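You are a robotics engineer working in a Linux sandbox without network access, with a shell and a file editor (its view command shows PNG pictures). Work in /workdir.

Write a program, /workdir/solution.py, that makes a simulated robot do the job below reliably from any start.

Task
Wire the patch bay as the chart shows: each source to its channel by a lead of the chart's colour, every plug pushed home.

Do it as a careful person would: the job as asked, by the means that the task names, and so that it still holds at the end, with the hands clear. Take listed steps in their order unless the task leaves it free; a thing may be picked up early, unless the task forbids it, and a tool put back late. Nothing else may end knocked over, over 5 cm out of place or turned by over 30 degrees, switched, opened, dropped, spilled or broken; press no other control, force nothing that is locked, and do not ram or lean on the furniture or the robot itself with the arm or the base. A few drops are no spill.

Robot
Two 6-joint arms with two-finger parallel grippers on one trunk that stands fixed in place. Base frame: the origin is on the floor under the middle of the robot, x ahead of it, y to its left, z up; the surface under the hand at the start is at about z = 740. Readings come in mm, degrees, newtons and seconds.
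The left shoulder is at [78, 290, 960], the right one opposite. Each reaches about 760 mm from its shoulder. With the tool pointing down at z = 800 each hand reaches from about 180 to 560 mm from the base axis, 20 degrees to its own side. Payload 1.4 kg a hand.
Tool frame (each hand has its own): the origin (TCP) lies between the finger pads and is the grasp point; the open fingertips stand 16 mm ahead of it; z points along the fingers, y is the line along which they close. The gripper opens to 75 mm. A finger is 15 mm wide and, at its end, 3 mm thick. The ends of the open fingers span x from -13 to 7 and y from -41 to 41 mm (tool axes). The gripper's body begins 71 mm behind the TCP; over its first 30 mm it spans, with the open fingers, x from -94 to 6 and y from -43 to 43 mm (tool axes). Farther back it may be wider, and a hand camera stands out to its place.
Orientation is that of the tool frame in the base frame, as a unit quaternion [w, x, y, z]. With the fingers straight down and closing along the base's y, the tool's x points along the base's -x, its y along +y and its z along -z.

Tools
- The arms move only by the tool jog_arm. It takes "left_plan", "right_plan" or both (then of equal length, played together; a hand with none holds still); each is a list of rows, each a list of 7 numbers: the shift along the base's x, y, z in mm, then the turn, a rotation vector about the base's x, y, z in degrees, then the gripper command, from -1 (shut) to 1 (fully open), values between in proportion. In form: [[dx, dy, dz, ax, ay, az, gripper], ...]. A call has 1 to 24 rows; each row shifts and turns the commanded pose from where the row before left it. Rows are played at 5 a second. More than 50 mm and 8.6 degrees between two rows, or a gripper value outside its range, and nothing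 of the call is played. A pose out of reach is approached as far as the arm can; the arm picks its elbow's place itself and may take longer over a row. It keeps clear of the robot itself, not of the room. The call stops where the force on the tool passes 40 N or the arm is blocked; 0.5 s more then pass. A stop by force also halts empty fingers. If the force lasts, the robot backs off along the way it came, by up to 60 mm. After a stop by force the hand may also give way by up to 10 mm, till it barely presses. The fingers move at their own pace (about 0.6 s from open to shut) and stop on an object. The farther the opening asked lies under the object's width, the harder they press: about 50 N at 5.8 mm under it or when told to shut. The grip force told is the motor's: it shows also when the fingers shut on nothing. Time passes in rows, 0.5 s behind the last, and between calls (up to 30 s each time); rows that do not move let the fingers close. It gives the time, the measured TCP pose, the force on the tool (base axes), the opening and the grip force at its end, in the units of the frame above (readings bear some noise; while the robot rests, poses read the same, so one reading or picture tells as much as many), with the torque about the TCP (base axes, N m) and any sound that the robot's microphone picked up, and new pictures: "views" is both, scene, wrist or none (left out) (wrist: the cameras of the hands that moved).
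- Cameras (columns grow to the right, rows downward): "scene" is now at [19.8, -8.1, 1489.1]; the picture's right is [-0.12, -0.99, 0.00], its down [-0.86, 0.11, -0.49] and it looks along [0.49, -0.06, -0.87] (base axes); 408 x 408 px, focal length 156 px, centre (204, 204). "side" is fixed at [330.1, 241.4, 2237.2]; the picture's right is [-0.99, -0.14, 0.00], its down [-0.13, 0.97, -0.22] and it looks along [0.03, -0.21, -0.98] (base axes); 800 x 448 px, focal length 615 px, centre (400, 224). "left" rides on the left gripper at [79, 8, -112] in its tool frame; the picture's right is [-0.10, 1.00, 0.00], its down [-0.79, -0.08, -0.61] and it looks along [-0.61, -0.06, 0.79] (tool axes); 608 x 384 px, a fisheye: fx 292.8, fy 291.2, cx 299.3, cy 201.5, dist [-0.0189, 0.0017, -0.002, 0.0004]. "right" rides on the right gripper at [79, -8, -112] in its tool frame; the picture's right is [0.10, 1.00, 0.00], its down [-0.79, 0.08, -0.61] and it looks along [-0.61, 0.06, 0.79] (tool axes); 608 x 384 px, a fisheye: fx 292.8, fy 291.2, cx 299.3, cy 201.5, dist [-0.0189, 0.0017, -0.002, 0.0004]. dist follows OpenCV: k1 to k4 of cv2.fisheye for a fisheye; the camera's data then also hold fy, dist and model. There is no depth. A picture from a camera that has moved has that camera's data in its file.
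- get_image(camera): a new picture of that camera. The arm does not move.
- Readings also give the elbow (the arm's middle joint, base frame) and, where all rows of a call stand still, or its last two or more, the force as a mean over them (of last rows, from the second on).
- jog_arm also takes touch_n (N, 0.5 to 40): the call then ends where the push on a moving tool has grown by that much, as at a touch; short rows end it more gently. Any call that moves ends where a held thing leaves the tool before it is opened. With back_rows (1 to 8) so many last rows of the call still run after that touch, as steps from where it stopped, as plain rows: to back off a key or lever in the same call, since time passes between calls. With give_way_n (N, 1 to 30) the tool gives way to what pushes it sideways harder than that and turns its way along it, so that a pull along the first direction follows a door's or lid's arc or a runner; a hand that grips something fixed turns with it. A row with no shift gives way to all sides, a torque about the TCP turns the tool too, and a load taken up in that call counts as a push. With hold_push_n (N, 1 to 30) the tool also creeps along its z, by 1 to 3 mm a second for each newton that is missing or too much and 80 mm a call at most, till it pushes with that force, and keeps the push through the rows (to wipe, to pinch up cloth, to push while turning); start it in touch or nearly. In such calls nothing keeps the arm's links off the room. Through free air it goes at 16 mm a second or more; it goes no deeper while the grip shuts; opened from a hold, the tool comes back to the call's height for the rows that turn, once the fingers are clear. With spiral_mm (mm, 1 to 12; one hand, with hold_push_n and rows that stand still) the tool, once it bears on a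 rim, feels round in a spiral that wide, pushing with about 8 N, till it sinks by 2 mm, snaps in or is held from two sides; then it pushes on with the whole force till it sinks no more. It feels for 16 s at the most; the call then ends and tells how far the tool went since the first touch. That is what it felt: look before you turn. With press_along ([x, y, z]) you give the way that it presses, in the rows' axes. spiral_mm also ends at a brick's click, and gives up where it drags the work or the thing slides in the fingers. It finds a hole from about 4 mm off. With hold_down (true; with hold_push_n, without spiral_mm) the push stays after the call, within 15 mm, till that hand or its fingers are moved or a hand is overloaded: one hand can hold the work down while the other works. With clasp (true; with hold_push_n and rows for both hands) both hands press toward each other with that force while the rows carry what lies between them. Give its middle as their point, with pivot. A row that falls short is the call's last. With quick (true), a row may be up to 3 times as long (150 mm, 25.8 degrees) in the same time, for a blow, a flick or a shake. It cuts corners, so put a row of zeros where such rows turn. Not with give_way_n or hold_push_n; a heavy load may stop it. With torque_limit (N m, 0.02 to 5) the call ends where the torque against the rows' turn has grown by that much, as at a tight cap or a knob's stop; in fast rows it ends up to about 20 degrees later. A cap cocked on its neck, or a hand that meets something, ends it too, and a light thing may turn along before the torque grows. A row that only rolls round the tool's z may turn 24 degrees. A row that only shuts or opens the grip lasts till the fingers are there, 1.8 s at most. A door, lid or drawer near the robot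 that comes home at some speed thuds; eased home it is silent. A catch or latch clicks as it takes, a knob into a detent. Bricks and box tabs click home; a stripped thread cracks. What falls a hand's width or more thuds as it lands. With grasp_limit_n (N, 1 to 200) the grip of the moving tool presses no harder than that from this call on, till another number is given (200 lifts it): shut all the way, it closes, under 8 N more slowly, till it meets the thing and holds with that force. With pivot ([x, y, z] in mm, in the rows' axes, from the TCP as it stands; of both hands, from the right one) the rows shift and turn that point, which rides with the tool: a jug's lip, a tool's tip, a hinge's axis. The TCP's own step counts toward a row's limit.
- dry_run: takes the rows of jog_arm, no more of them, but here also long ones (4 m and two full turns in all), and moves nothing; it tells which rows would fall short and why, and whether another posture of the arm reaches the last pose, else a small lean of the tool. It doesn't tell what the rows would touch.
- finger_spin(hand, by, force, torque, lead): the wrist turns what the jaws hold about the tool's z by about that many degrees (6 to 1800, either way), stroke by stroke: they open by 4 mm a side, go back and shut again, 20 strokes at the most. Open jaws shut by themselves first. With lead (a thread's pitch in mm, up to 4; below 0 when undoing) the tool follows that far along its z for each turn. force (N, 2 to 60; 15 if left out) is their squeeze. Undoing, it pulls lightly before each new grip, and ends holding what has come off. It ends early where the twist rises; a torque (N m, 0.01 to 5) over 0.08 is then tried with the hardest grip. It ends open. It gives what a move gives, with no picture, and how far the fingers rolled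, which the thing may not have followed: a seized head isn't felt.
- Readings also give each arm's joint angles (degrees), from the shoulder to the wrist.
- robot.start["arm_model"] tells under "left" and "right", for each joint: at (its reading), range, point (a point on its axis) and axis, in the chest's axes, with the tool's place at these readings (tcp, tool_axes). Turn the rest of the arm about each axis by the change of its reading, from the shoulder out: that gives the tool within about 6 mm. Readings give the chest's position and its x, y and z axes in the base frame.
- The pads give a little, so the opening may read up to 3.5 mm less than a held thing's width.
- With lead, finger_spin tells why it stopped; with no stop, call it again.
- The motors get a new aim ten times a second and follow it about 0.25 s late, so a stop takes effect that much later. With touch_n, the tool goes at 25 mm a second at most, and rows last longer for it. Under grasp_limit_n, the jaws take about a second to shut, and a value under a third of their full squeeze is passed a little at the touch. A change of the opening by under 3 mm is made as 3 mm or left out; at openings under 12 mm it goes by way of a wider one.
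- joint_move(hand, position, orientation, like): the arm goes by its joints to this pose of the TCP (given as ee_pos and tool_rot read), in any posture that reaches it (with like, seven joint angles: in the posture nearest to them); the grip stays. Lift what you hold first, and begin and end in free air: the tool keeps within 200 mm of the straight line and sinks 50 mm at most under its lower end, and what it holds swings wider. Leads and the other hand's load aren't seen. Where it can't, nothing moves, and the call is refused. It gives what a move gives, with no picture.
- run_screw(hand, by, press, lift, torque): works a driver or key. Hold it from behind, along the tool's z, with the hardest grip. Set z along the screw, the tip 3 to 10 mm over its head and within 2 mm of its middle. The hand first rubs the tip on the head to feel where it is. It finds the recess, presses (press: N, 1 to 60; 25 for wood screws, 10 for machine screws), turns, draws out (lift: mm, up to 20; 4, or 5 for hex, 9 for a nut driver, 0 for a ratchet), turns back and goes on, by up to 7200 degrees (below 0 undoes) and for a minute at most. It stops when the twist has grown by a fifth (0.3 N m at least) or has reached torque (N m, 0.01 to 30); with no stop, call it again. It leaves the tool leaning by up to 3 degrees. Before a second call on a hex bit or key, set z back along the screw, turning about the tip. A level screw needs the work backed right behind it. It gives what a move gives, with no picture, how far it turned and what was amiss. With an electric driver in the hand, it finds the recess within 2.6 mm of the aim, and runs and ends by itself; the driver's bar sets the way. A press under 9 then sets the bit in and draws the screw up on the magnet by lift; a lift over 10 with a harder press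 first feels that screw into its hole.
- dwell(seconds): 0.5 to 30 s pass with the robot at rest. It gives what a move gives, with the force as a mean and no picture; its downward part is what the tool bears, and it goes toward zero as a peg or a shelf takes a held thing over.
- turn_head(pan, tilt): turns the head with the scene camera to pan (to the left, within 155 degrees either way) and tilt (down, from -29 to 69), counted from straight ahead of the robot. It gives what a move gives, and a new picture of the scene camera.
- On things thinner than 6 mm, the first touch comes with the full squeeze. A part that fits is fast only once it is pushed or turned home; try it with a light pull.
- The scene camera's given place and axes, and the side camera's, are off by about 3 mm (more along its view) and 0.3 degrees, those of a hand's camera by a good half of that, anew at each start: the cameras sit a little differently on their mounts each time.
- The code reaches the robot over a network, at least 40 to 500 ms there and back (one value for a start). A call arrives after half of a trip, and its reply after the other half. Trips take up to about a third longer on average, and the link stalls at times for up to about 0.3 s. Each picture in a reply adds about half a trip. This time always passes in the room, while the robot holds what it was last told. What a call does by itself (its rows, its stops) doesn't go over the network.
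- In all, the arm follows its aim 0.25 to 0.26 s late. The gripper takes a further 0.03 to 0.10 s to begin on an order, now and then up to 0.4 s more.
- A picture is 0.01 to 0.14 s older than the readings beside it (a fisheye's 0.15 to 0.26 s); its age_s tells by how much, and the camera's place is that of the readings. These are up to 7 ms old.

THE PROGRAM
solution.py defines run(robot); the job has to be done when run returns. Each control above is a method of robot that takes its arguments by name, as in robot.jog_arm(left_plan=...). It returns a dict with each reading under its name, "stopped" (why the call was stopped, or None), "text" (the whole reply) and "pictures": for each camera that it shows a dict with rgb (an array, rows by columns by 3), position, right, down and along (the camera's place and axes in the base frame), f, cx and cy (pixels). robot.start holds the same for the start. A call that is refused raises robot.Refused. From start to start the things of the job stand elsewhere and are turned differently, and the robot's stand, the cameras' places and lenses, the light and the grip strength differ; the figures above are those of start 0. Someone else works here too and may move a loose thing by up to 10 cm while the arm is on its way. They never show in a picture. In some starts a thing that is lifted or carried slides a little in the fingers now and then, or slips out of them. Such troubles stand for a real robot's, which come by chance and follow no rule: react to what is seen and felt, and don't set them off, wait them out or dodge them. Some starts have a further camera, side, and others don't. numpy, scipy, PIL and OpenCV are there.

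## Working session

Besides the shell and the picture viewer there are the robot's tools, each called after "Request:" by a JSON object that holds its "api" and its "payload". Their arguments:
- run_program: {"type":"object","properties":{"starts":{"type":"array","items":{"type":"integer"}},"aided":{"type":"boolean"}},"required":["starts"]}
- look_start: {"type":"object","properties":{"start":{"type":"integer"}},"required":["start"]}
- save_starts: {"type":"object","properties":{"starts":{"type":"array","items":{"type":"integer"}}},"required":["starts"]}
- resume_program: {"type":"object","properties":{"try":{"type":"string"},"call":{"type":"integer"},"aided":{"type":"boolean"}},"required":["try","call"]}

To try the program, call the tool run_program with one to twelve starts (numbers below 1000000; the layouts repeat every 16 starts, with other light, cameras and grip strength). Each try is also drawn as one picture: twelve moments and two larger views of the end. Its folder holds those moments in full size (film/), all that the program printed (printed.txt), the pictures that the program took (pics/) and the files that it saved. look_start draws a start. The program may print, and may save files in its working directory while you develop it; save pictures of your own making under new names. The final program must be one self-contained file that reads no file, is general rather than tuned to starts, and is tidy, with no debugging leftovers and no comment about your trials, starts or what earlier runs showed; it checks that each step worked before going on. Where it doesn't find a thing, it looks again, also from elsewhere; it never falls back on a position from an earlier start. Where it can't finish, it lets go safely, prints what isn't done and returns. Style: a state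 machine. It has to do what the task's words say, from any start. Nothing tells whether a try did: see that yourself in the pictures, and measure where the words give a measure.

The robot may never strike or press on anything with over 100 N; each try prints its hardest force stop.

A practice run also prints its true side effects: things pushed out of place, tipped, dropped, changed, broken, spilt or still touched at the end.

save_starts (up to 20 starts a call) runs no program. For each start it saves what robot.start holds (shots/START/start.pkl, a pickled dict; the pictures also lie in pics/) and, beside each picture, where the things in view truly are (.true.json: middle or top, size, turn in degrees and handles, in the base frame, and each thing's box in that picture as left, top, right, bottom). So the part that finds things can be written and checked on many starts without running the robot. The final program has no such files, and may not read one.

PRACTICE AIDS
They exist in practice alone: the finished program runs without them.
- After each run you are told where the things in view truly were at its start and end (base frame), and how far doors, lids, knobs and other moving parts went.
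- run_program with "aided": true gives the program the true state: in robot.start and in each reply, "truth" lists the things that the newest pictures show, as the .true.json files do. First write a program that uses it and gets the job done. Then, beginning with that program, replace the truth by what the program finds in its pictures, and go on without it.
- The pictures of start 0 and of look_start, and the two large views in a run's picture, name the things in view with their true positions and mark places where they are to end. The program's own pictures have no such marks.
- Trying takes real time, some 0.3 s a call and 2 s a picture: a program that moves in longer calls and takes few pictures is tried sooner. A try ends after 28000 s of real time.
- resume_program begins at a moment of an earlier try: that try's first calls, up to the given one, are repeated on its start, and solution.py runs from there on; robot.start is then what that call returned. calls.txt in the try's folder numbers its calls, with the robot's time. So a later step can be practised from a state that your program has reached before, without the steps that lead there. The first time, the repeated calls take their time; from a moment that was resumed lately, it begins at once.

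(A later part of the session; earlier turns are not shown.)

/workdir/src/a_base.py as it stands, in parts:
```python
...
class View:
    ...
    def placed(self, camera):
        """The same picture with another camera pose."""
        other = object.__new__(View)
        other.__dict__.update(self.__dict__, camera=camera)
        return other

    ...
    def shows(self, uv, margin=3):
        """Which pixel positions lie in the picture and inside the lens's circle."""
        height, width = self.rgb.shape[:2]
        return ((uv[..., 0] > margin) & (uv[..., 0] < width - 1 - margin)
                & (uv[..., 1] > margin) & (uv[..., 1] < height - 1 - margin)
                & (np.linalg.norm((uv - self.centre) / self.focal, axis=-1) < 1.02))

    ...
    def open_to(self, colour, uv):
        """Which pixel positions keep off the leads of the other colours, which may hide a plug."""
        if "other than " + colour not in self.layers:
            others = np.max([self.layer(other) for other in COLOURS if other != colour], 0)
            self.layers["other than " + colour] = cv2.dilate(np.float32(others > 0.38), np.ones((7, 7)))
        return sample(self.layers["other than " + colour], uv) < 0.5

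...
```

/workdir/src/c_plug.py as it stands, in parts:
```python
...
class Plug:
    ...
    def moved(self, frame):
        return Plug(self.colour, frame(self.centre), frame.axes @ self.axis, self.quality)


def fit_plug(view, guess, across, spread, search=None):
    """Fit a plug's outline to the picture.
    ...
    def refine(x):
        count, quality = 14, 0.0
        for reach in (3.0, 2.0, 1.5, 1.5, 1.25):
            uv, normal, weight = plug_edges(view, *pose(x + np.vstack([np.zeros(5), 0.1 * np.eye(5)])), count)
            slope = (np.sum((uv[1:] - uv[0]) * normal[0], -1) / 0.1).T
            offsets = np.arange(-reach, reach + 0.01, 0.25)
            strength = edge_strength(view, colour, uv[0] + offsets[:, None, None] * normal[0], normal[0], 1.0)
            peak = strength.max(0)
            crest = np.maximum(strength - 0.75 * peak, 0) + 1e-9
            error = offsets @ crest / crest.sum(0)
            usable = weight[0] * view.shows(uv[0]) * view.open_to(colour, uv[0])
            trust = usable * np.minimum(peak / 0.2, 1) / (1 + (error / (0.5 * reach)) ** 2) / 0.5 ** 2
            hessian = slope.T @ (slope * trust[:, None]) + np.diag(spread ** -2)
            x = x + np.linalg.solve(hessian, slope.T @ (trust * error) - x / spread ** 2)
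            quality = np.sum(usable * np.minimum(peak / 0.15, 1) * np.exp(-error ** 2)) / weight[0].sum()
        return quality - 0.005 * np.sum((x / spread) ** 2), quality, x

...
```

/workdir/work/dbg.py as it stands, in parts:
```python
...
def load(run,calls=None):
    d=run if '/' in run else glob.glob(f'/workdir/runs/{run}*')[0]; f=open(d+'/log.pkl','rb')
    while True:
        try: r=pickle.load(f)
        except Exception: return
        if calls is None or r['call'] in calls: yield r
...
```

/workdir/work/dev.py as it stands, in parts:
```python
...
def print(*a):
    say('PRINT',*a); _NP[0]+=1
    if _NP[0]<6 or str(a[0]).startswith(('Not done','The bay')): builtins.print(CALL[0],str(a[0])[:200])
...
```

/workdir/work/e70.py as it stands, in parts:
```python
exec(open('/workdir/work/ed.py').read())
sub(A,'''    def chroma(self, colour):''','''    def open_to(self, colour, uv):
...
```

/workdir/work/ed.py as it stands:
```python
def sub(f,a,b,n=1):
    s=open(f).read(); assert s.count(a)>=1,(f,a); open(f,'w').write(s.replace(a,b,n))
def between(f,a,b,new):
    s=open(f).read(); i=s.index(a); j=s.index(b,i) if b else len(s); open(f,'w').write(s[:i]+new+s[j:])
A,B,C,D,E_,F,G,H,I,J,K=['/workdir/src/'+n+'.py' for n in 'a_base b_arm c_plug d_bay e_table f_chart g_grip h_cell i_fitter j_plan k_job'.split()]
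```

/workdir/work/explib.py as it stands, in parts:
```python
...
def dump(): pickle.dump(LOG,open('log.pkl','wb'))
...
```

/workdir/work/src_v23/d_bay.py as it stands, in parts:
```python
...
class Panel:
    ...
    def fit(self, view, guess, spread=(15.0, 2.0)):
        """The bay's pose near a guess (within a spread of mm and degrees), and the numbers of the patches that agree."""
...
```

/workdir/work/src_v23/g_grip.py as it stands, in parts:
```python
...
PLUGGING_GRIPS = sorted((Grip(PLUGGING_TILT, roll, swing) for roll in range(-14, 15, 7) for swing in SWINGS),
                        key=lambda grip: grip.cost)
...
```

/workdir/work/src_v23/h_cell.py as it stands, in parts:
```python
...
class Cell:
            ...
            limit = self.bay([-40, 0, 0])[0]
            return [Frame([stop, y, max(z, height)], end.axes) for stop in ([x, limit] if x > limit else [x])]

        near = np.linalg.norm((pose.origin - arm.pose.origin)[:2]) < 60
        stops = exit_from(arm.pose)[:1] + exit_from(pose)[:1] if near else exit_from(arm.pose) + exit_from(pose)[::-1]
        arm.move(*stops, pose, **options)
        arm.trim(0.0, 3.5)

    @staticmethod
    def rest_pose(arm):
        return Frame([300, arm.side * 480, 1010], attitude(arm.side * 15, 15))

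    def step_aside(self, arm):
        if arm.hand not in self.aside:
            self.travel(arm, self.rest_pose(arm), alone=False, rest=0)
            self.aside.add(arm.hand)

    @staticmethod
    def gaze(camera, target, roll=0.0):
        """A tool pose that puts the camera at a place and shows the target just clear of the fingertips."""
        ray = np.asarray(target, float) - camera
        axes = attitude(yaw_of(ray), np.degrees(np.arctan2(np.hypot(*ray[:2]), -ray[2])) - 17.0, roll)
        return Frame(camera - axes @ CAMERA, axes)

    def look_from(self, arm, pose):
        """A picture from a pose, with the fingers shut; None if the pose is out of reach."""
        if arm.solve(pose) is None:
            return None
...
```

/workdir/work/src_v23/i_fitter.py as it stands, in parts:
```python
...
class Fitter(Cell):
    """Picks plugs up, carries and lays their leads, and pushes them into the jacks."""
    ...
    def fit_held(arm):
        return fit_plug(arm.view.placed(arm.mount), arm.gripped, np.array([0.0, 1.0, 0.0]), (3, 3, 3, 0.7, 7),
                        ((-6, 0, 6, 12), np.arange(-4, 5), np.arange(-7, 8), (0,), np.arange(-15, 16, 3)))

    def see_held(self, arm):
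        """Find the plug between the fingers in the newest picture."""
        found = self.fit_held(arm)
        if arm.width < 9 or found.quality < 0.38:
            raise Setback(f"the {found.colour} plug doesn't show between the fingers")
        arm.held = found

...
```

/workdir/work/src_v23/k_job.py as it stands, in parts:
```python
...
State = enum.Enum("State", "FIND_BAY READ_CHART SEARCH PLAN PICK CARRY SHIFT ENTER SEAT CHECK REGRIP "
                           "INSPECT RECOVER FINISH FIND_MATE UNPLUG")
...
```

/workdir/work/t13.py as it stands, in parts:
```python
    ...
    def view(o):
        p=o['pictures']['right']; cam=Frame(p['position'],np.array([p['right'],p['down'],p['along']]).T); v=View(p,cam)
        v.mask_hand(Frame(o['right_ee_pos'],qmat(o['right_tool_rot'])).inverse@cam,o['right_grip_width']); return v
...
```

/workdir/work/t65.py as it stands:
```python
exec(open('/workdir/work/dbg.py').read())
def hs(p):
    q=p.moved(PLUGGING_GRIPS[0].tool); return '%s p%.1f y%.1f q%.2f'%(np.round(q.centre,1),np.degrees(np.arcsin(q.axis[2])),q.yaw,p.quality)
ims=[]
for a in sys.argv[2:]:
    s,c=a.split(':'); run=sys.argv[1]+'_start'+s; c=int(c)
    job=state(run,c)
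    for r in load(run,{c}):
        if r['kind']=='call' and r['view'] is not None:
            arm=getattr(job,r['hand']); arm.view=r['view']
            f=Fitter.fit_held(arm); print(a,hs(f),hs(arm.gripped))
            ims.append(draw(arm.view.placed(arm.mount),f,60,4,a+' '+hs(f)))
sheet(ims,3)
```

```bash
cd /workdir && cat > work/t67.py <<'E'
exec(open('/workdir/work/dbg.py').read())
out=[]
for run in sys.argv[1:]:
    job=None; prev=None
    for r in load('022_start'+run):
        if r['kind']=='state':
            job=pickle.loads(zlib.decompress(r['blob']))
            if job.state is State.ENTER: prev=job.arm.held; seq=r['call']
            else: prev=None
        elif r['kind']=='call' and r['view'] is not None and prev is not None and r['hand']==job.arm.hand and any(w in('enter','seat') for w in r['who']):
            arm=job.arm; arm.view=r['view']
            f=Fitter.fit_held(arm)
            t=fit_plug(arm.view.placed(arm.mount), prev, np.array([0.0,1,0]), (1.5,0.7,1.0,0.5,2))
            def v(p):
                q=p.moved(PLUGGING_GRIPS[0].tool); return [*q.centre,np.degrees(np.arcsin(q.axis[2])),q.yaw,p.quality]
            out.append((run,r['call'],seq,prev.colour,r['who'][-1],'seat' in r['who'],v(prev),v(f),v(t),np.linalg.norm(f.tip-t.tip)))
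            prev=f if f.quality>t.quality+0.25 or f.quality>0.72 else t
pickle.dump(out,open('/workdir/work/held_%s.pkl'%sys.argv[1],'wb'))
E
(timeout 550 python3 work/t67.py 161 162 164 165 166 168 & timeout 550 python3 work/t67.py 169 170 172 173 174 175; wait)
cat > work/t68.py <<'E'
import pickle,numpy as np
np.set_printoptions(precision=1,suppress=True,linewidth=200)
o=pickle.load(open('/workdir/work/held_161.pkl','rb'))+pickle.load(open('/workdir/work/held_169.pkl','rb'))
print(len(o))
for c in('red','blue','yellow'):
  for s in (0,1):
    q=np.array([x[7][5] for x in o if x[3]==c and x[5]==s]); print(c,s,len(q),np.round(np.percentile(q,[1,5,25,50,75])*100))
big=[x for x in o if x[9]>2.5]
print(len(big))
for x in big[:110]: print(x[0],x[1],x[3][0],x[4],'S'*x[5],'prev',np.array(x[6])[[0,2,3]],'free',np.array(x[7])[[0,2,3]],'%.2f'%x[7][5],'track',np.array(x[8])[[0,2,3]],'%.2f'%x[8][5])
E
python3 work/t68.py
```

```text
1598
red 0 302 [51. 53. 67. 71. 76.]
red 1 184 [53. 60. 70. 75. 78.]
blue 0 325 [40. 57. 67. 73. 77.]
blue 1 208 [54. 64. 71. 76. 80.]
yellow 0 383 [37. 44. 64. 71. 76.]
yellow 1 196 [44. 56. 69. 77. 81.]
157
161 37 b follow  prev [ 5.3 -1.3  1.2] free [-0.2  0.3  0.9] 0.78 track [ 2.9 -0.5  1.4] 0.77
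162 97 y settle  prev [ 7.8 -1.9  3.4] free [ 6.1 -1.4  3.4] 0.60 track [ 8.9 -2.   4. ] 0.59
162 98 y settle  prev [ 8.9 -2.   4. ] free [ 4.6 -1.   3.2] 0.61 track [ 9.2 -2.1  4.1] 0.60
162 99 y settle  prev [ 9.2 -2.1  4.1] free [ 4.8 -1.1  3.2] 0.58 track [ 9.9 -2.3  4.1] 0.58
162 100 y settle  prev [ 9.9 -2.3  4.1] free [ 4.5 -1.   3.1] 0.60 track [10.2 -2.3  4.2] 0.60
162 102 y press  prev [10.2 -2.3  4.2] free [ 5.3 -1.1  3.4] 0.64 track [10.  -2.2  4.3] 0.63
162 106 y press S prev [10.  -2.2  4.3] free [ 4.9 -0.7  4.4] 0.58 track [10.5 -2.1  5.5] 0.56
162 107 y press S prev [10.5 -2.1  5.5] free [ 4.3 -0.7  4.9] 0.61 track [10.1 -2.   6. ] 0.61
162 108 y press S prev [10.1 -2.   6. ] free [ 4.2 -0.4  6.2] 0.63 track [ 9.8 -1.7  7.4] 0.62
162 183 r settle  prev [12.3 -2.8  1.4] free [11.3 -2.3  1.2] 0.53 track [14.4 -3.1  1.9] 0.53
162 184 r settle  prev [14.4 -3.1  1.9] free [11.4 -2.4  1.2] 0.51 track [16.3 -3.6  2.1] 0.52
162 185 r settle  prev [16.3 -3.6  2.1] free [10.1 -2.1  0.9] 0.51 track [17.9 -4.   2.4] 0.53
162 187 r press  prev [17.9 -4.   2.4] free [ 9.8 -1.9  1.2] 0.54 track [18.9 -4.1  2.8] 0.56
162 190 r settle  prev [18.9 -4.1  2.8] free [10.9 -2.2  1.3] 0.53 track [20.  -4.3  3. ] 0.56
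162 191 r settle  prev [20.  -4.3  3. ] free [11.1 -2.2  1.3] 0.52 track [21.4 -4.7  3.2] 0.55
162 193 r press  prev [21.4 -4.7  3.2] free [ 9.5 -1.8  1.2] 0.54 track [21.6 -4.7  3.3] 0.55
162 196 r settle  prev [21.6 -4.7  3.3] free [10.6 -2.2  1.4] 0.51 track [22.9 -5.1  3.5] 0.54
162 197 r settle  prev [22.9 -5.1  3.5] free [11.  -2.2  1.5] 0.52 track [24.  -5.3  3.7] 0.55
162 199 r press  prev [24.  -5.3  3.7] free [11.4 -2.2  1.6] 0.53 track [25.2 -5.5  3.9] 0.57
162 203 r press S prev [25.2 -5.5  3.9] free [10.  -1.9  1.2] 0.52 track [26.5 -5.9  3.8] 0.55
162 204 r press S prev [26.5 -5.9  3.8] free [12.1 -2.3  2.6] 0.53 track [27.7 -5.9  5.2] 0.58
162 228 y follow  prev [2.6 3.1 0.3] free [ 1.5 -1.2 16.8] 0.38 track [2.7 2.6 0.6] 0.44
162 458 b follow  prev [-0.8  2.5 -0.3] free [5.6 0.7 0.8] 0.70 track [2.5 1.4 0.4] 0.68
162 527 b press S prev [-2.1 -1.   1.4] free [ 2.1 -2.2  3.1] 0.63 track [-1.4 -1.3  2.6] 0.63
162 551 b follow  prev [6.2 0.8 2. ] free [2.5 1.4 1.6] 0.66 track [5.1 0.8 2. ] 0.67
162 582 r settle  prev [ 6.1 -1.3  4.5] free [ 3.5 -0.7  4.4] 0.67 track [ 6.1 -1.3  4.9] 0.67
162 583 r settle  prev [ 6.1 -1.3  4.9] free [ 3.4 -0.6  4.1] 0.69 track [ 6.  -1.2  4.6] 0.69
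162 584 r settle  prev [ 6.  -1.2  4.6] free [ 3.3 -0.6  4.1] 0.68 track [ 5.9 -1.2  4.6] 0.68
164 263 y press  prev [-9.5 -0.   1.7] free [-5.8 -1.   2.5] 0.68 track [-9.  -0.1  1.9] 0.70
164 269 y settle  prev [-9.  -0.1  2.1] free [-6.8 -0.7  2.3] 0.66 track [-9.3 -0.1  1.8] 0.67
164 293 y settle  prev [-7.7 -0.7  2.3] free [-2.8 -1.9  3.4] 0.72 track [-6.7 -0.9  2.8] 0.72
164 513 r settle  prev [ 6.9 -0.3 -0.9] free [ 4.6  0.3 -1.2] 0.52 track [ 7.7 -0.4 -0.8] 0.51
164 515 r settle  prev [ 9.2 -0.8 -0.5] free [ 5.   0.3 -1.2] 0.54 track [10.  -0.9 -0.4] 0.54
164 517 r press  prev [10.  -0.9 -0.4] free [ 8.3 -0.6 -1. ] 0.59 track [11.2 -1.3 -0.4] 0.59
164 521 r press S prev [11.2 -1.3 -0.4] free [ 4.8  0.2 -0.1] 0.60 track [11.  -1.3  0.8] 0.59
164 522 r press S prev [11.  -1.3  0.8] free [ 5.9 -0.1  1. ] 0.58 track [10.9 -1.2  1.8] 0.57
164 523 r press S prev [10.9 -1.2  1.8] free [2.9 1.2 3.4] 0.66 track [ 9.8 -0.4  4.7] 0.64
165 103 r follow  prev [ -4.3  -1.8 -10.9] free [3.4 1.2 0.3] 0.67 track [-2.7  0.7 -4.3] 0.44
165 104 r settle  prev [-2.7  0.7 -4.3] free [3.1 1.3 0.2] 0.64 track [-0.   2.  -0.4] 0.62
165 530 b press S prev [ 2.1 -0.2  0.6] free [-1.5 -1.   6.6] 0.51 track [ 2.3 -0.3  0.7] 0.55
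165 649 b follow  prev [5.9 3.3 2.4] free [2.9 1.7 4.5] 0.51 track [5.6 2.2 0.6] 0.56
166 93 y press  prev [ 7.1 -0.8  1.7] free [ 4.5 -0.2  1.3] 0.68 track [ 7.1 -0.8  1.7] 0.68
166 98 y press S prev [ 7.6 -0.9  1.5] free [ 4.9 -0.4  1.5] 0.65 track [ 7.8 -1.   2. ] 0.65
166 117 y follow  prev [ 2.2 -2.7 -9.9] free [-8.  -3.  -1.3] 0.74 track [  3.5  -3.  -10.6] 0.57
166 152 b press  prev [ 5.9 -1.9  0.8] free [ 3.5 -1.2  0.6] 0.68 track [ 6.  -1.9  1. ] 0.68
166 156 b press S prev [ 6.  -1.9  1. ] free [ 2.2 -0.6  0.4] 0.68 track [ 6.  -1.6  0.9] 0.68
166 158 b press S prev [ 5.7 -1.6  0.8] free [ 1.4 -0.4  1.2] 0.69 track [ 4.5 -1.2  1.7] 0.68
166 269 r follow  prev [-0.7 -0.6  2.4] free [  5.1   1.5 -12.6] 0.54 track [ 2.4 -2.   1.8] 0.52
166 270 r settle  prev [ 2.4 -2.   1.8] free [  2.1   2.3 -13.5] 0.53 track [ 5.3 -2.7  2.1] 0.58
166 271 r settle  prev [ 5.3 -2.7  2.1] free [  1.4   2.4 -13.4] 0.53 track [ 7.4 -3.2  2. ] 0.45
166 273 r press  prev [ 7.4 -3.2  2. ] free [  4.6   1.7 -11.3] 0.53 track [ 8.9 -3.2  2.8] 0.45
166 276 r settle  prev [ 8.9 -3.2  2.8] free [  2.5   2.6 -11.4] 0.57 track [10.4 -3.7  4.7] 0.57
166 277 r settle  prev [10.4 -3.7  4.7] free [  0.8   3.1 -13. ] 0.52 track [11.9 -3.9  4.7] 0.55
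166 278 r settle  prev [11.9 -3.9  4.7] free [  5.1   1.8 -11.1] 0.51 track [13.  -4.3  5. ] 0.58
166 280 r press  prev [13.  -4.3  5. ] free [  6.5   1.9 -11. ] 0.52 track [15.1 -4.6  6.4] 0.63
166 283 r settle  prev [15.1 -4.6  6.4] free [  3.4   2.7 -10.5] 0.55 track [15.9 -4.7  7.6] 0.52
166 284 r settle  prev [15.9 -4.7  7.6] free [  5.4   2.5 -11.2] 0.52 track [16.3 -4.7  7.1] 0.63
166 285 r settle  prev [16.3 -4.7  7.1] free [11.6 -3.5  6.3] 0.73 track [16.8 -4.8  7.3] 0.76
166 293 r press S prev [11.7 -3.4  6.8] free [ 8.7 -2.7  4.7] 0.63 track [13.  -3.8  5.5] 0.65
166 345 r follow  prev [ 2.8 -2.4 -0.4] free [-2.  -1.1 -1.5] 0.74 track [ 0.7 -1.8 -1.1] 0.74
168 256 y settle  prev [ 6.8 -0.1 -0.5] free [ 4.9  0.5 -0.6] 0.55 track [ 7.6 -0.1 -0.1] 0.56
168 257 y settle  prev [ 7.6 -0.1 -0.1] free [ 5.   0.4 -0.4] 0.54 track [ 8.3 -0.3  0.1] 0.55
168 262 y settle  prev [ 9.3 -0.   2.3] free [5.4 0.8 1.7] 0.54 track [ 9.9 -0.2  2.5] 0.55
168 263 y settle  prev [ 9.9 -0.2  2.5] free [6.7 0.6 2. ] 0.52 track [10.6 -0.3  2.7] 0.53
168 265 y press  prev [10.6 -0.3  2.7] free [8.7 0.1 2.4] 0.58 track [11.9 -0.6  2.9] 0.59
168 269 y press S prev [11.9 -0.6  2.9] free [9.6 0.  2.6] 0.58 track [13.4 -0.8  3.3] 0.60
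168 270 y press S prev [13.4 -0.8  3.3] free [9.7 0.  3.1] 0.60 track [14.1 -1.   3.9] 0.62
168 271 y press S prev [14.1 -1.   3.9] free [10.1  0.3  5.1] 0.57 track [15.1 -0.8  6. ] 0.57
168 272 y press S prev [15.1 -0.8  6. ] free [9.5 0.9 7. ] 0.57 track [15.5 -0.5  8.2] 0.55
168 644 r press  prev [-3.8 -1.3  1.4] free [ 0.6 -2.4  2.2] 0.66 track [-2.9 -1.5  1.5] 0.66
169 91 y follow  prev [-0.3 -1.2  0.9] free [-6.6  0.4  0.6] 0.75 track [-4.  -0.2  1. ] 0.74
169 206 r follow  prev [6.  1.  2.9] free [1.8 1.1 0.7] 0.69 track [4.8 0.4 1.2] 0.69
169 207 r settle  prev [4.8 0.4 1.2] free [1.4 1.1 0.5] 0.65 track [4.3 0.4 0.9] 0.65
169 208 r settle  prev [4.3 0.4 0.9] free [0.3 1.5 0.5] 0.68 track [3.2 0.8 0.9] 0.68
169 271 y press S prev [ 0.1  0.2 -1. ] free [ -9.1  -2.  -10.9] 0.56 track [ 0.4  0.1 -1.1] 0.58
169 514 b press  prev [ 5.2 -1.   0.2] free [ 3.  -0.4 -0.1] 0.63 track [ 5.6 -1.   0.3] 0.63
169 519 b press S prev [ 6.2 -1.   0.7] free [1.3 0.2 1. ] 0.69 track [ 5.6 -0.8  1.7] 0.68
169 520 b press S prev [ 5.6 -0.8  1.7] free [0.2 0.3 1.5] 0.69 track [ 4.5 -0.7  2.4] 0.67
169 521 b press S prev [ 4.5 -0.7  2.4] free [1.2 0.2 2.5] 0.73 track [ 3.9 -0.4  3. ] 0.70
170 240 y follow  prev [ 3.1  0.1 -0. ] free [-1.7  1.5 -0.7] 0.79 track [ 0.8  0.9 -0.4] 0.78
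170 328 b press S prev [-1.6  1.5 -1.1] free [1.9 0.5 0. ] 0.72 track [-1.1  1.3 -0.5] 0.77
170 720 y follow  prev [-1.4 -0.9  2.7] free [-8.4  0.9  1.2] 0.74 track [-5.4  0.1  1.8] 0.74
172 113 y follow  prev [2.6 0.8 3.1] free [-1.5  1.   0.3] 0.44 track [1.4 0.4 0.9] 0.44
172 115 y settle  prev [0.3 0.6 0.5] free [  2.4   7.1 -12.7] 0.48 track [-0.3  0.3  0.7] 0.19
172 120 y follow  prev [-3.7  1.5 -0.3] free [-0.2  0.5  0.7] 0.42 track [-3.1  1.2  0.1] 0.41
172 121 y settle  prev [-3.1  1.2  0.1] free [0.1 0.4 0.4] 0.41 track [-2.6  1.  -0.1] 0.40
172 122 y settle  prev [-2.6  1.  -0.1] free [  5.6   2.5 -12.1] 0.49 track [-2.1  1.  -1.2] 0.21
172 144 y follow  prev [3.8 0.8 1.2] free [ -1.   -9.5 -10.6] 0.33 track [4.3 0.9 2.1] 0.23
172 145 y settle  prev [4.3 0.9 2.1] free [1.8 2.8 4.7] 0.23 track [4.6 0.9 2.2] 0.22
172 150 y follow  prev [-0.1  0.6 -1.2] free [1.4 1.7 2.1] 0.29 track [ 0.8  0.9 -0.5] 0.26
172 151 y settle  prev [ 0.8  0.9 -0.5] free [-0.5  5.4  8.2] 0.32 track [1.2 1.4 1.4] 0.26
172 221 y settle  prev [-4.2  4.5 -5.8] free [-1.3  4.  -5.5] 0.43 track [-4.5  4.7 -5.8] 0.42
172 222 y settle  prev [-4.5  4.7 -5.8] free [-0.4  3.8 -5.3] 0.45 track [-4.4  4.6 -5.7] 0.44
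172 224 y press  prev [-4.4  4.6 -5.7] free [-0.3  3.9 -5.2] 0.44 track [-4.4  4.8 -5.6] 0.43
172 227 y settle  prev [-4.4  4.8 -5.6] free [-1.8  4.1 -5.5] 0.46 track [-4.4  4.8 -5.6] 0.46
172 228 y settle  prev [-4.4  4.8 -5.6] free [-0.3  3.8 -5.4] 0.46 track [-4.1  4.7 -5.6] 0.45
172 233 y settle  prev [-4.6  4.8 -5.4] free [-1.4  4.1 -5.3] 0.45 track [-4.9  4.9 -5.5] 0.44
172 234 y settle  prev [-4.9  4.9 -5.5] free [ -3.7   1.8 -10.9] 0.50 track [-5.5  4.9 -5.9] 0.41
172 236 y settle  prev [-6.4  5.1 -6. ] free [-3.8  4.6 -5.6] 0.42 track [-7.   5.1 -6.2] 0.42
172 238 y press  prev [-7.   5.1 -6.2] free [-2.6  4.2 -5.7] 0.42 track [-7.5  4.9 -6.8] 0.42
172 241 y settle  prev [-7.5  4.9 -6.8] free [-4.6  5.  -5.3] 0.43 track [-8.1  5.2 -6.7] 0.42
172 243 y press  prev [-8.1  5.2 -6.7] free [-3.2  4.4 -5.5] 0.43 track [-8.4  5.2 -6.8] 0.42
172 246 y settle  prev [-8.4  5.2 -6.8] free [-0.7  3.9 -5.1] 0.48 track [-7.4  5.2 -6.1] 0.44
172 247 y settle  prev [-7.4  5.2 -6.1] free [-0.7  3.9 -5.1] 0.46 track [-6.8  5.2 -5.8] 0.43
172 248 y settle  prev [-6.8  5.2 -5.8] free [-1.7  4.2 -5.2] 0.47 track [-7.2  5.5 -5.6] 0.48
172 250 y press  prev [-7.2  5.5 -5.6] free [-0.1  3.8 -5.1] 0.46 track [-7.6  5.6 -5.5] 0.47
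172 258 y settle  prev [-1.8  4.2 -4.7] free [ -5.2   2.3 -10.8] 0.65 track [-1.9  4.7 -4.4] 0.44
172 259 y settle  prev [-1.9  4.7 -4.4] free [ -5.5   2.4 -10.7] 0.59 track [-2.5  4.7 -4.8] 0.40
172 261 y settle  prev [-3.5  4.9 -4.9] free [ -4.5   2.2 -10.7] 0.55 track [-4.6  4.9 -5.5] 0.43
172 262 y settle  prev [-4.6  4.9 -5.5] free [ -6.6   2.7 -10.7] 0.62 track [-5.3  4.9 -5.7] 0.43
```

```bash
cd /workdir && timeout 300 python3 work/t65.py 022 172:115 172:144 172:222 172:258 166:269 166:276 169:271 165:530 162:228 162:184 164:513 168:262
```

```text
172:115 [2.4 1.5 7.1] p-12.7 y0.4 q0.48 [ 0.  0. -0.] p0.0 y0.0 q0.00
172:144 [-1.   2.1 -9.5] p-10.6 y-0.9 q0.33 [ 0.  0. -0.] p0.0 y0.0 q0.00
172:222 [-0.4  1.1  3.8] p-5.3 y-0.0 q0.45 [ 0.  -0.  -1.2] p0.0 y0.0 q0.00
172:258 [-5.2  0.9  2.3] p-10.8 y-0.1 q0.65 [ 0.  -0.  -1.2] p0.0 y0.0 q0.00
166:269 [5.1 3.  1.5] p-12.6 y-0.8 q0.54 [-0.9 -0.  -2.3] p0.0 y-0.0 q0.00
166:276 [2.5 2.2 2.6] p-11.4 y0.8 q0.57 [-0.9 -0.  -2.3] p0.0 y-0.0 q0.00
169:271 [-9.1  0.8 -2. ] p-10.9 y1.2 q0.56 [-0.4 -0.  -0. ] p-0.0 y0.0 q0.00
165:530 [-1.5  1.  -1. ] p6.6 y-0.7 q0.51 [ 0.  0. -0.] p0.0 y0.0 q0.00
162:228 [ 1.5 -1.2 -1.2] p16.8 y-0.2 q0.38 [-0.9 -0.  -0. ] p-0.0 y-0.0 q0.00
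162:184 [11.4 -0.5 -2.4] p1.2 y-0.3 q0.51 [ 0.  0. -0.] p0.0 y0.0 q0.00
164:513 [4.6 0.2 0.3] p-1.2 y-0.3 q0.52 [-0.4  0.  -1.2] p0.0 y-0.0 q0.00
168:262 [ 5.4 -1.   0.8] p1.7 y-0.2 q0.54 [-0.9 -0.  -0. ] p-0.0 y-0.0 q0.00
```

View /workdir/work/m.png

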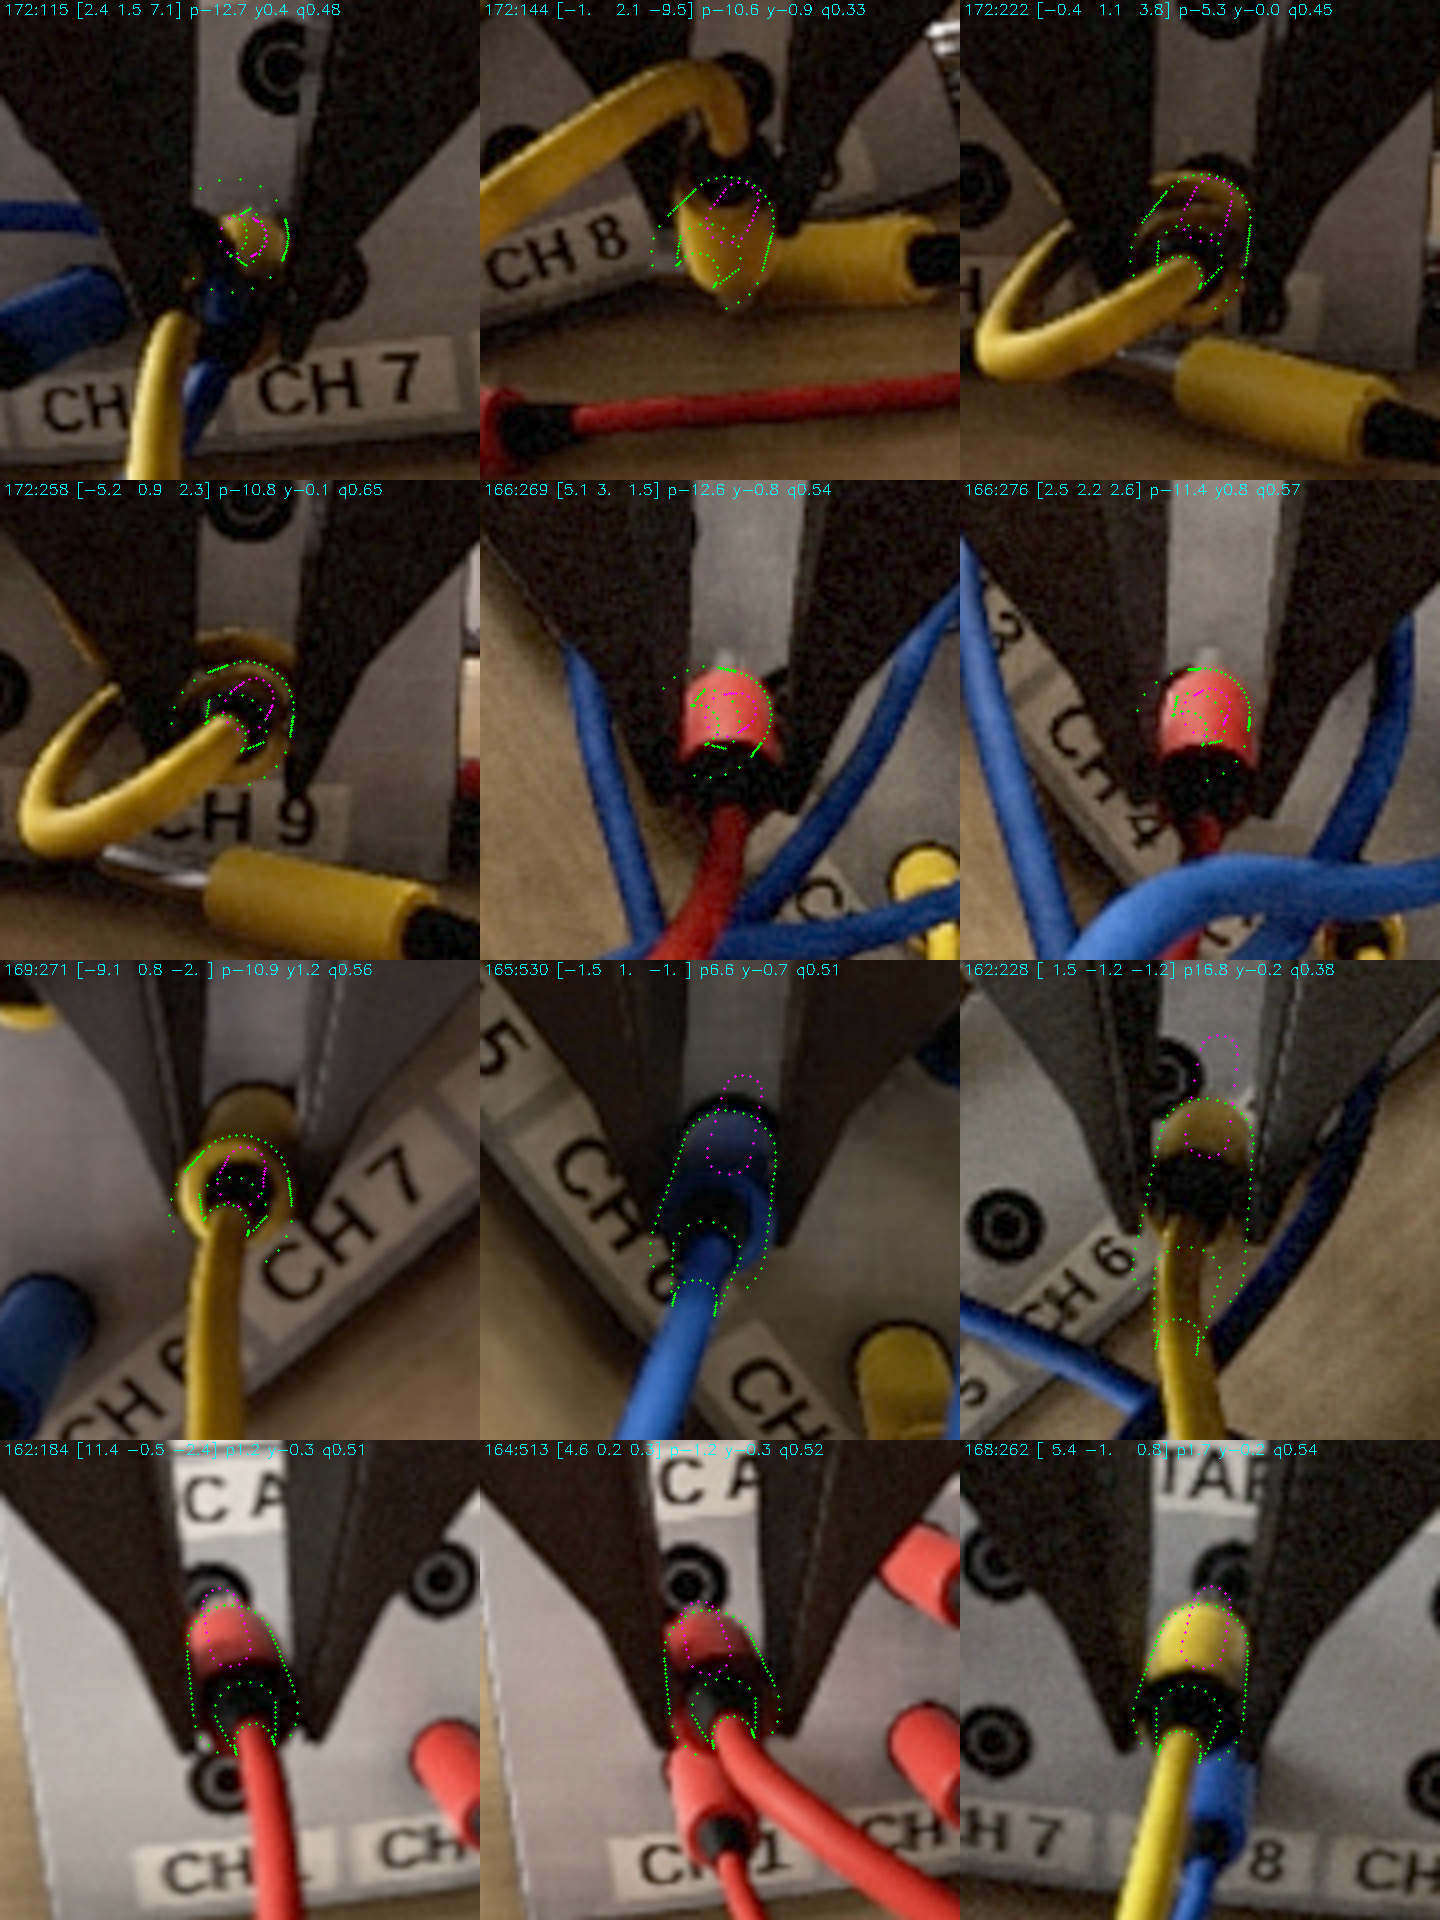

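```bash
cd /workdir && cat > work/e71.py <<'E'
exec(open('/workdir/work/ed.py').read())
sub(C,'''            usable = weight[0] * view.shows(uv[0]) * view.open_to(colour, uv[0])
''','''            hidden = weight[0] * ~view.open_to(colour, uv[0])
            usable = (weight[0] - hidden) * view.shows(uv[0])
''')
sub(C,'''quality = np.sum(usable * np.minimum(peak / 0.15, 1) * np.exp(-error ** 2)) / weight[0].sum()''',
'''quality = np.sum(usable * np.minimum(peak / 0.15, 1) * np.exp(-error ** 2) + 0.35 * hidden) / weight[0].sum()''')
between(I,'''    @staticmethod
    def fit_held(arm):''','''    def see_held(self, arm):''','''    @staticmethod
    def fit_held(arm):
        """The plug between the fingers in the newest picture; a fit far from the last one has to be clearly better."""
        meant, last, across = arm.gripped, arm.held or arm.gripped, np.array([0.0, 1.0, 0.0])
        axes = np.array([meant.axis, across, np.cross(meant.axis, across)])
        as_before = np.concatenate([axes @ (last.centre - meant.centre), np.degrees(axes[1:] @ last.axis)])[:, None]
        anywhere = ((-6, 0, 6, 12), np.arange(-4, 5), np.arange(-7, 8), (0,), np.arange(-15, 16, 3))
        fits = [(fit_plug(arm.view.placed(arm.mount), meant, across, (3, 3, 3, 0.7, 7), search), favour)
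                for search, favour in ((as_before, 0.12 * (last is not meant)), (anywhere, 0.0))]
        return max(fits, key=lambda fit: fit[0].quality + fit[1] - 2.6 * (fit[0].axis @ axes[2]) ** 2)[0]

''')
E
python3 work/e71.py && cat > work/t67.py <<'E'
exec(open('/workdir/work/dbg.py').read())
out=[]
for run in sys.argv[1:]:
    job=None; prev=None
    for r in load('022_start'+run):
        if r['kind']=='state':
            job=pickle.loads(zlib.decompress(r['blob']))
            if job.state is State.ENTER: prev=job.arm.held; seq=r['call']
            else: prev=None
        elif r['kind']=='call' and r['view'] is not None and prev is not None and r['hand']==job.arm.hand and any(w in('enter','seat') for w in r['who']):
            arm=job.arm; arm.view=r['view']; arm.held=prev
            f=Fitter.fit_held(arm)
            def v(p):
                q=p.moved(PLUGGING_GRIPS[0].tool); return [*q.centre,np.degrees(np.arcsin(q.axis[2])),q.yaw,p.quality]
            out.append((run,r['call'],seq,prev.colour,r['who'][-1],'seat' in r['who'],v(prev),v(f),None,np.linalg.norm(f.tip-prev.tip)))
            prev=f
pickle.dump(out,open('/workdir/work/held_%s.pkl'%sys.argv[1],'wb'))
E
(timeout 550 python3 work/t67.py 161 162 164 165 166 168 & timeout 550 python3 work/t67.py 169 170 172 173 174 175; wait)
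cat > work/t68.py <<'E'
import pickle,numpy as np
np.set_printoptions(precision=1,suppress=True,linewidth=200)
o=pickle.load(open('/workdir/work/held_161.pkl','rb'))+pickle.load(open('/workdir/work/held_169.pkl','rb'))
print(len(o))
big=[x for x in o if (x[9]>4.5 or abs(x[7][3])>9 or x[7][5]<0.42) and not (x[0]=='172' and x[1]<270)]
print(len(big))
for x in big[:70]: print(x[0],x[1],x[3][0],x[4],'S'*x[5],'prev',np.array(x[6])[[0,2,3]],'%.2f'%x[6][5],'new',np.array(x[7])[[0,2,3]],'%.2f'%x[7][5])
E
python3 work/t68.py
```

```text
1598
37
161 37 b follow  prev [ 5.3 -1.3  1.2] 0.76 new [-0.3  0.4  0.8] 0.78
161 119 y follow  prev [-4.4 -3.4 -2. ] 0.77 new [-9.3 -2.3 -0.1] 0.77
162 427 r follow  prev [-1.9  0.5 -3.3] 0.52 new [-5.9  0.5 -0.1] 0.78
162 458 b follow  prev [-0.8  2.5 -0.3] 0.82 new [5.6 0.7 0.8] 0.70
164 512 r follow  prev [ 4.3  0.3 -1.6] 0.53 new [ 9.4 -0.9 -0.6] 0.52
164 601 y follow  prev [1.6 0.7 0.2] 0.78 new [-3.4  2.  -0.2] 0.78
164 734 y follow  prev [-4.1  0.6  1.7] 0.58 new [-10.1   2.1   0.9] 0.77
165 103 r follow  prev [ -4.3  -1.8 -10.9] 0.65 new [3.2 1.2 0.1] 0.63
166 60 b follow  prev [2.2 0.4 4.4] 0.69 new [ 2.5 -1.4  1.1] 0.76
166 117 y follow  prev [ 2.2 -2.7 -9.9] 0.52 new [-8.  -3.  -1.3] 0.74
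166 269 r follow  prev [-0.7 -0.6  2.4] 0.54 new [ 8.8 -3.6  2.8] 0.58
166 345 r follow  prev [ 2.8 -2.4 -0.4] 0.76 new [-2.  -1.1 -1.6] 0.74
168 254 y follow  prev [4.2 3.2 4.1] 0.51 new [ 6.8 -0.1 -0.4] 0.59
169 91 y follow  prev [-0.3 -1.2  0.9] 0.73 new [-6.6  0.4  0.6] 0.75
169 206 r follow  prev [6.  1.  2.9] 0.66 new [1.8 1.1 0.7] 0.69
169 593 y follow  prev [ 0.  -0.4  0.3] 0.81 new [-4.4  0.8  0.1] 0.65
170 240 y follow  prev [ 3.1  0.1 -0. ] 0.76 new [-1.7  1.5 -0.7] 0.79
170 471 r press S prev [ 3.9 -0.8  7.7] 0.80 new [ 4.4 -0.8  9.7] 0.79
170 472 r press S prev [ 4.4 -0.8  9.7] 0.79 new [ 4.4 -0.9  9.9] 0.76
170 473 r press S prev [ 4.4 -0.9  9.9] 0.76 new [ 2.2 -0.2 10.5] 0.76
170 720 y follow  prev [-1.4 -0.9  2.7] 0.63 new [-8.4  0.9  1.2] 0.78
172 273 y press S prev [ -3.9   1.9 -10.7] 0.64 new [ -3.6   1.8 -10.7] 0.58
172 274 y press S prev [ -3.6   1.8 -10.7] 0.58 new [ -1.2   1.1 -10.1] 0.60
172 275 y press S prev [ -1.2   1.1 -10.1] 0.60 new [-3.8  1.9 -9.1] 0.61
172 367 b follow  prev [ 3.5 -1.2 -1. ] 0.44 new [ 0.7 -0.4 -1.5] 0.41
172 368 b settle  prev [ 0.7 -0.4 -1.5] 0.41 new [ 1.5 -0.5 -1.4] 0.40
172 375 b settle  prev [ 1.  -0.3 -1.8] 0.44 new [ 1.6 -0.5 -1.3] 0.38
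172 377 b press  prev [ 1.6 -0.5 -1.3] 0.38 new [ 1.4 -0.6 -1.6] 0.36
172 487 y press S prev [-6.2 -1.4 -0.9] 0.73 new [-11.1   0.1  -0.2] 0.74
172 536 y follow  prev [ 4.8 -1.1  0.9] 0.72 new [-1.4  0.4  0.6] 0.57
173 318 r press S prev [ 6.9 -0.6  8.2] 0.72 new [ 6.1 -0.3  9.4] 0.70
173 700 y follow  prev [ 4.2 -0.   0.5] 0.82 new [-1.   1.2 -0.1] 0.66
174 418 y follow  prev [-1.3 -0.2  1.2] 0.50 new [-6.4  1.1  0.7] 0.76
175 331 b press S prev [ 4.3 -2.5  1.8] 0.66 new [-1.4 -1.   0.8] 0.66
175 357 b follow  prev [-1.3 -4.4 -0.7] 0.68 new [-6.9 -3.  -1.9] 0.74
175 462 y follow  prev [-0.6 -0.3  1.3] 0.79 new [-6.5  1.5  0.3] 0.81
175 701 y follow  prev [ 0.  -0.3  0.3] 0.82 new [-4.2  0.9  0.4] 0.65
```

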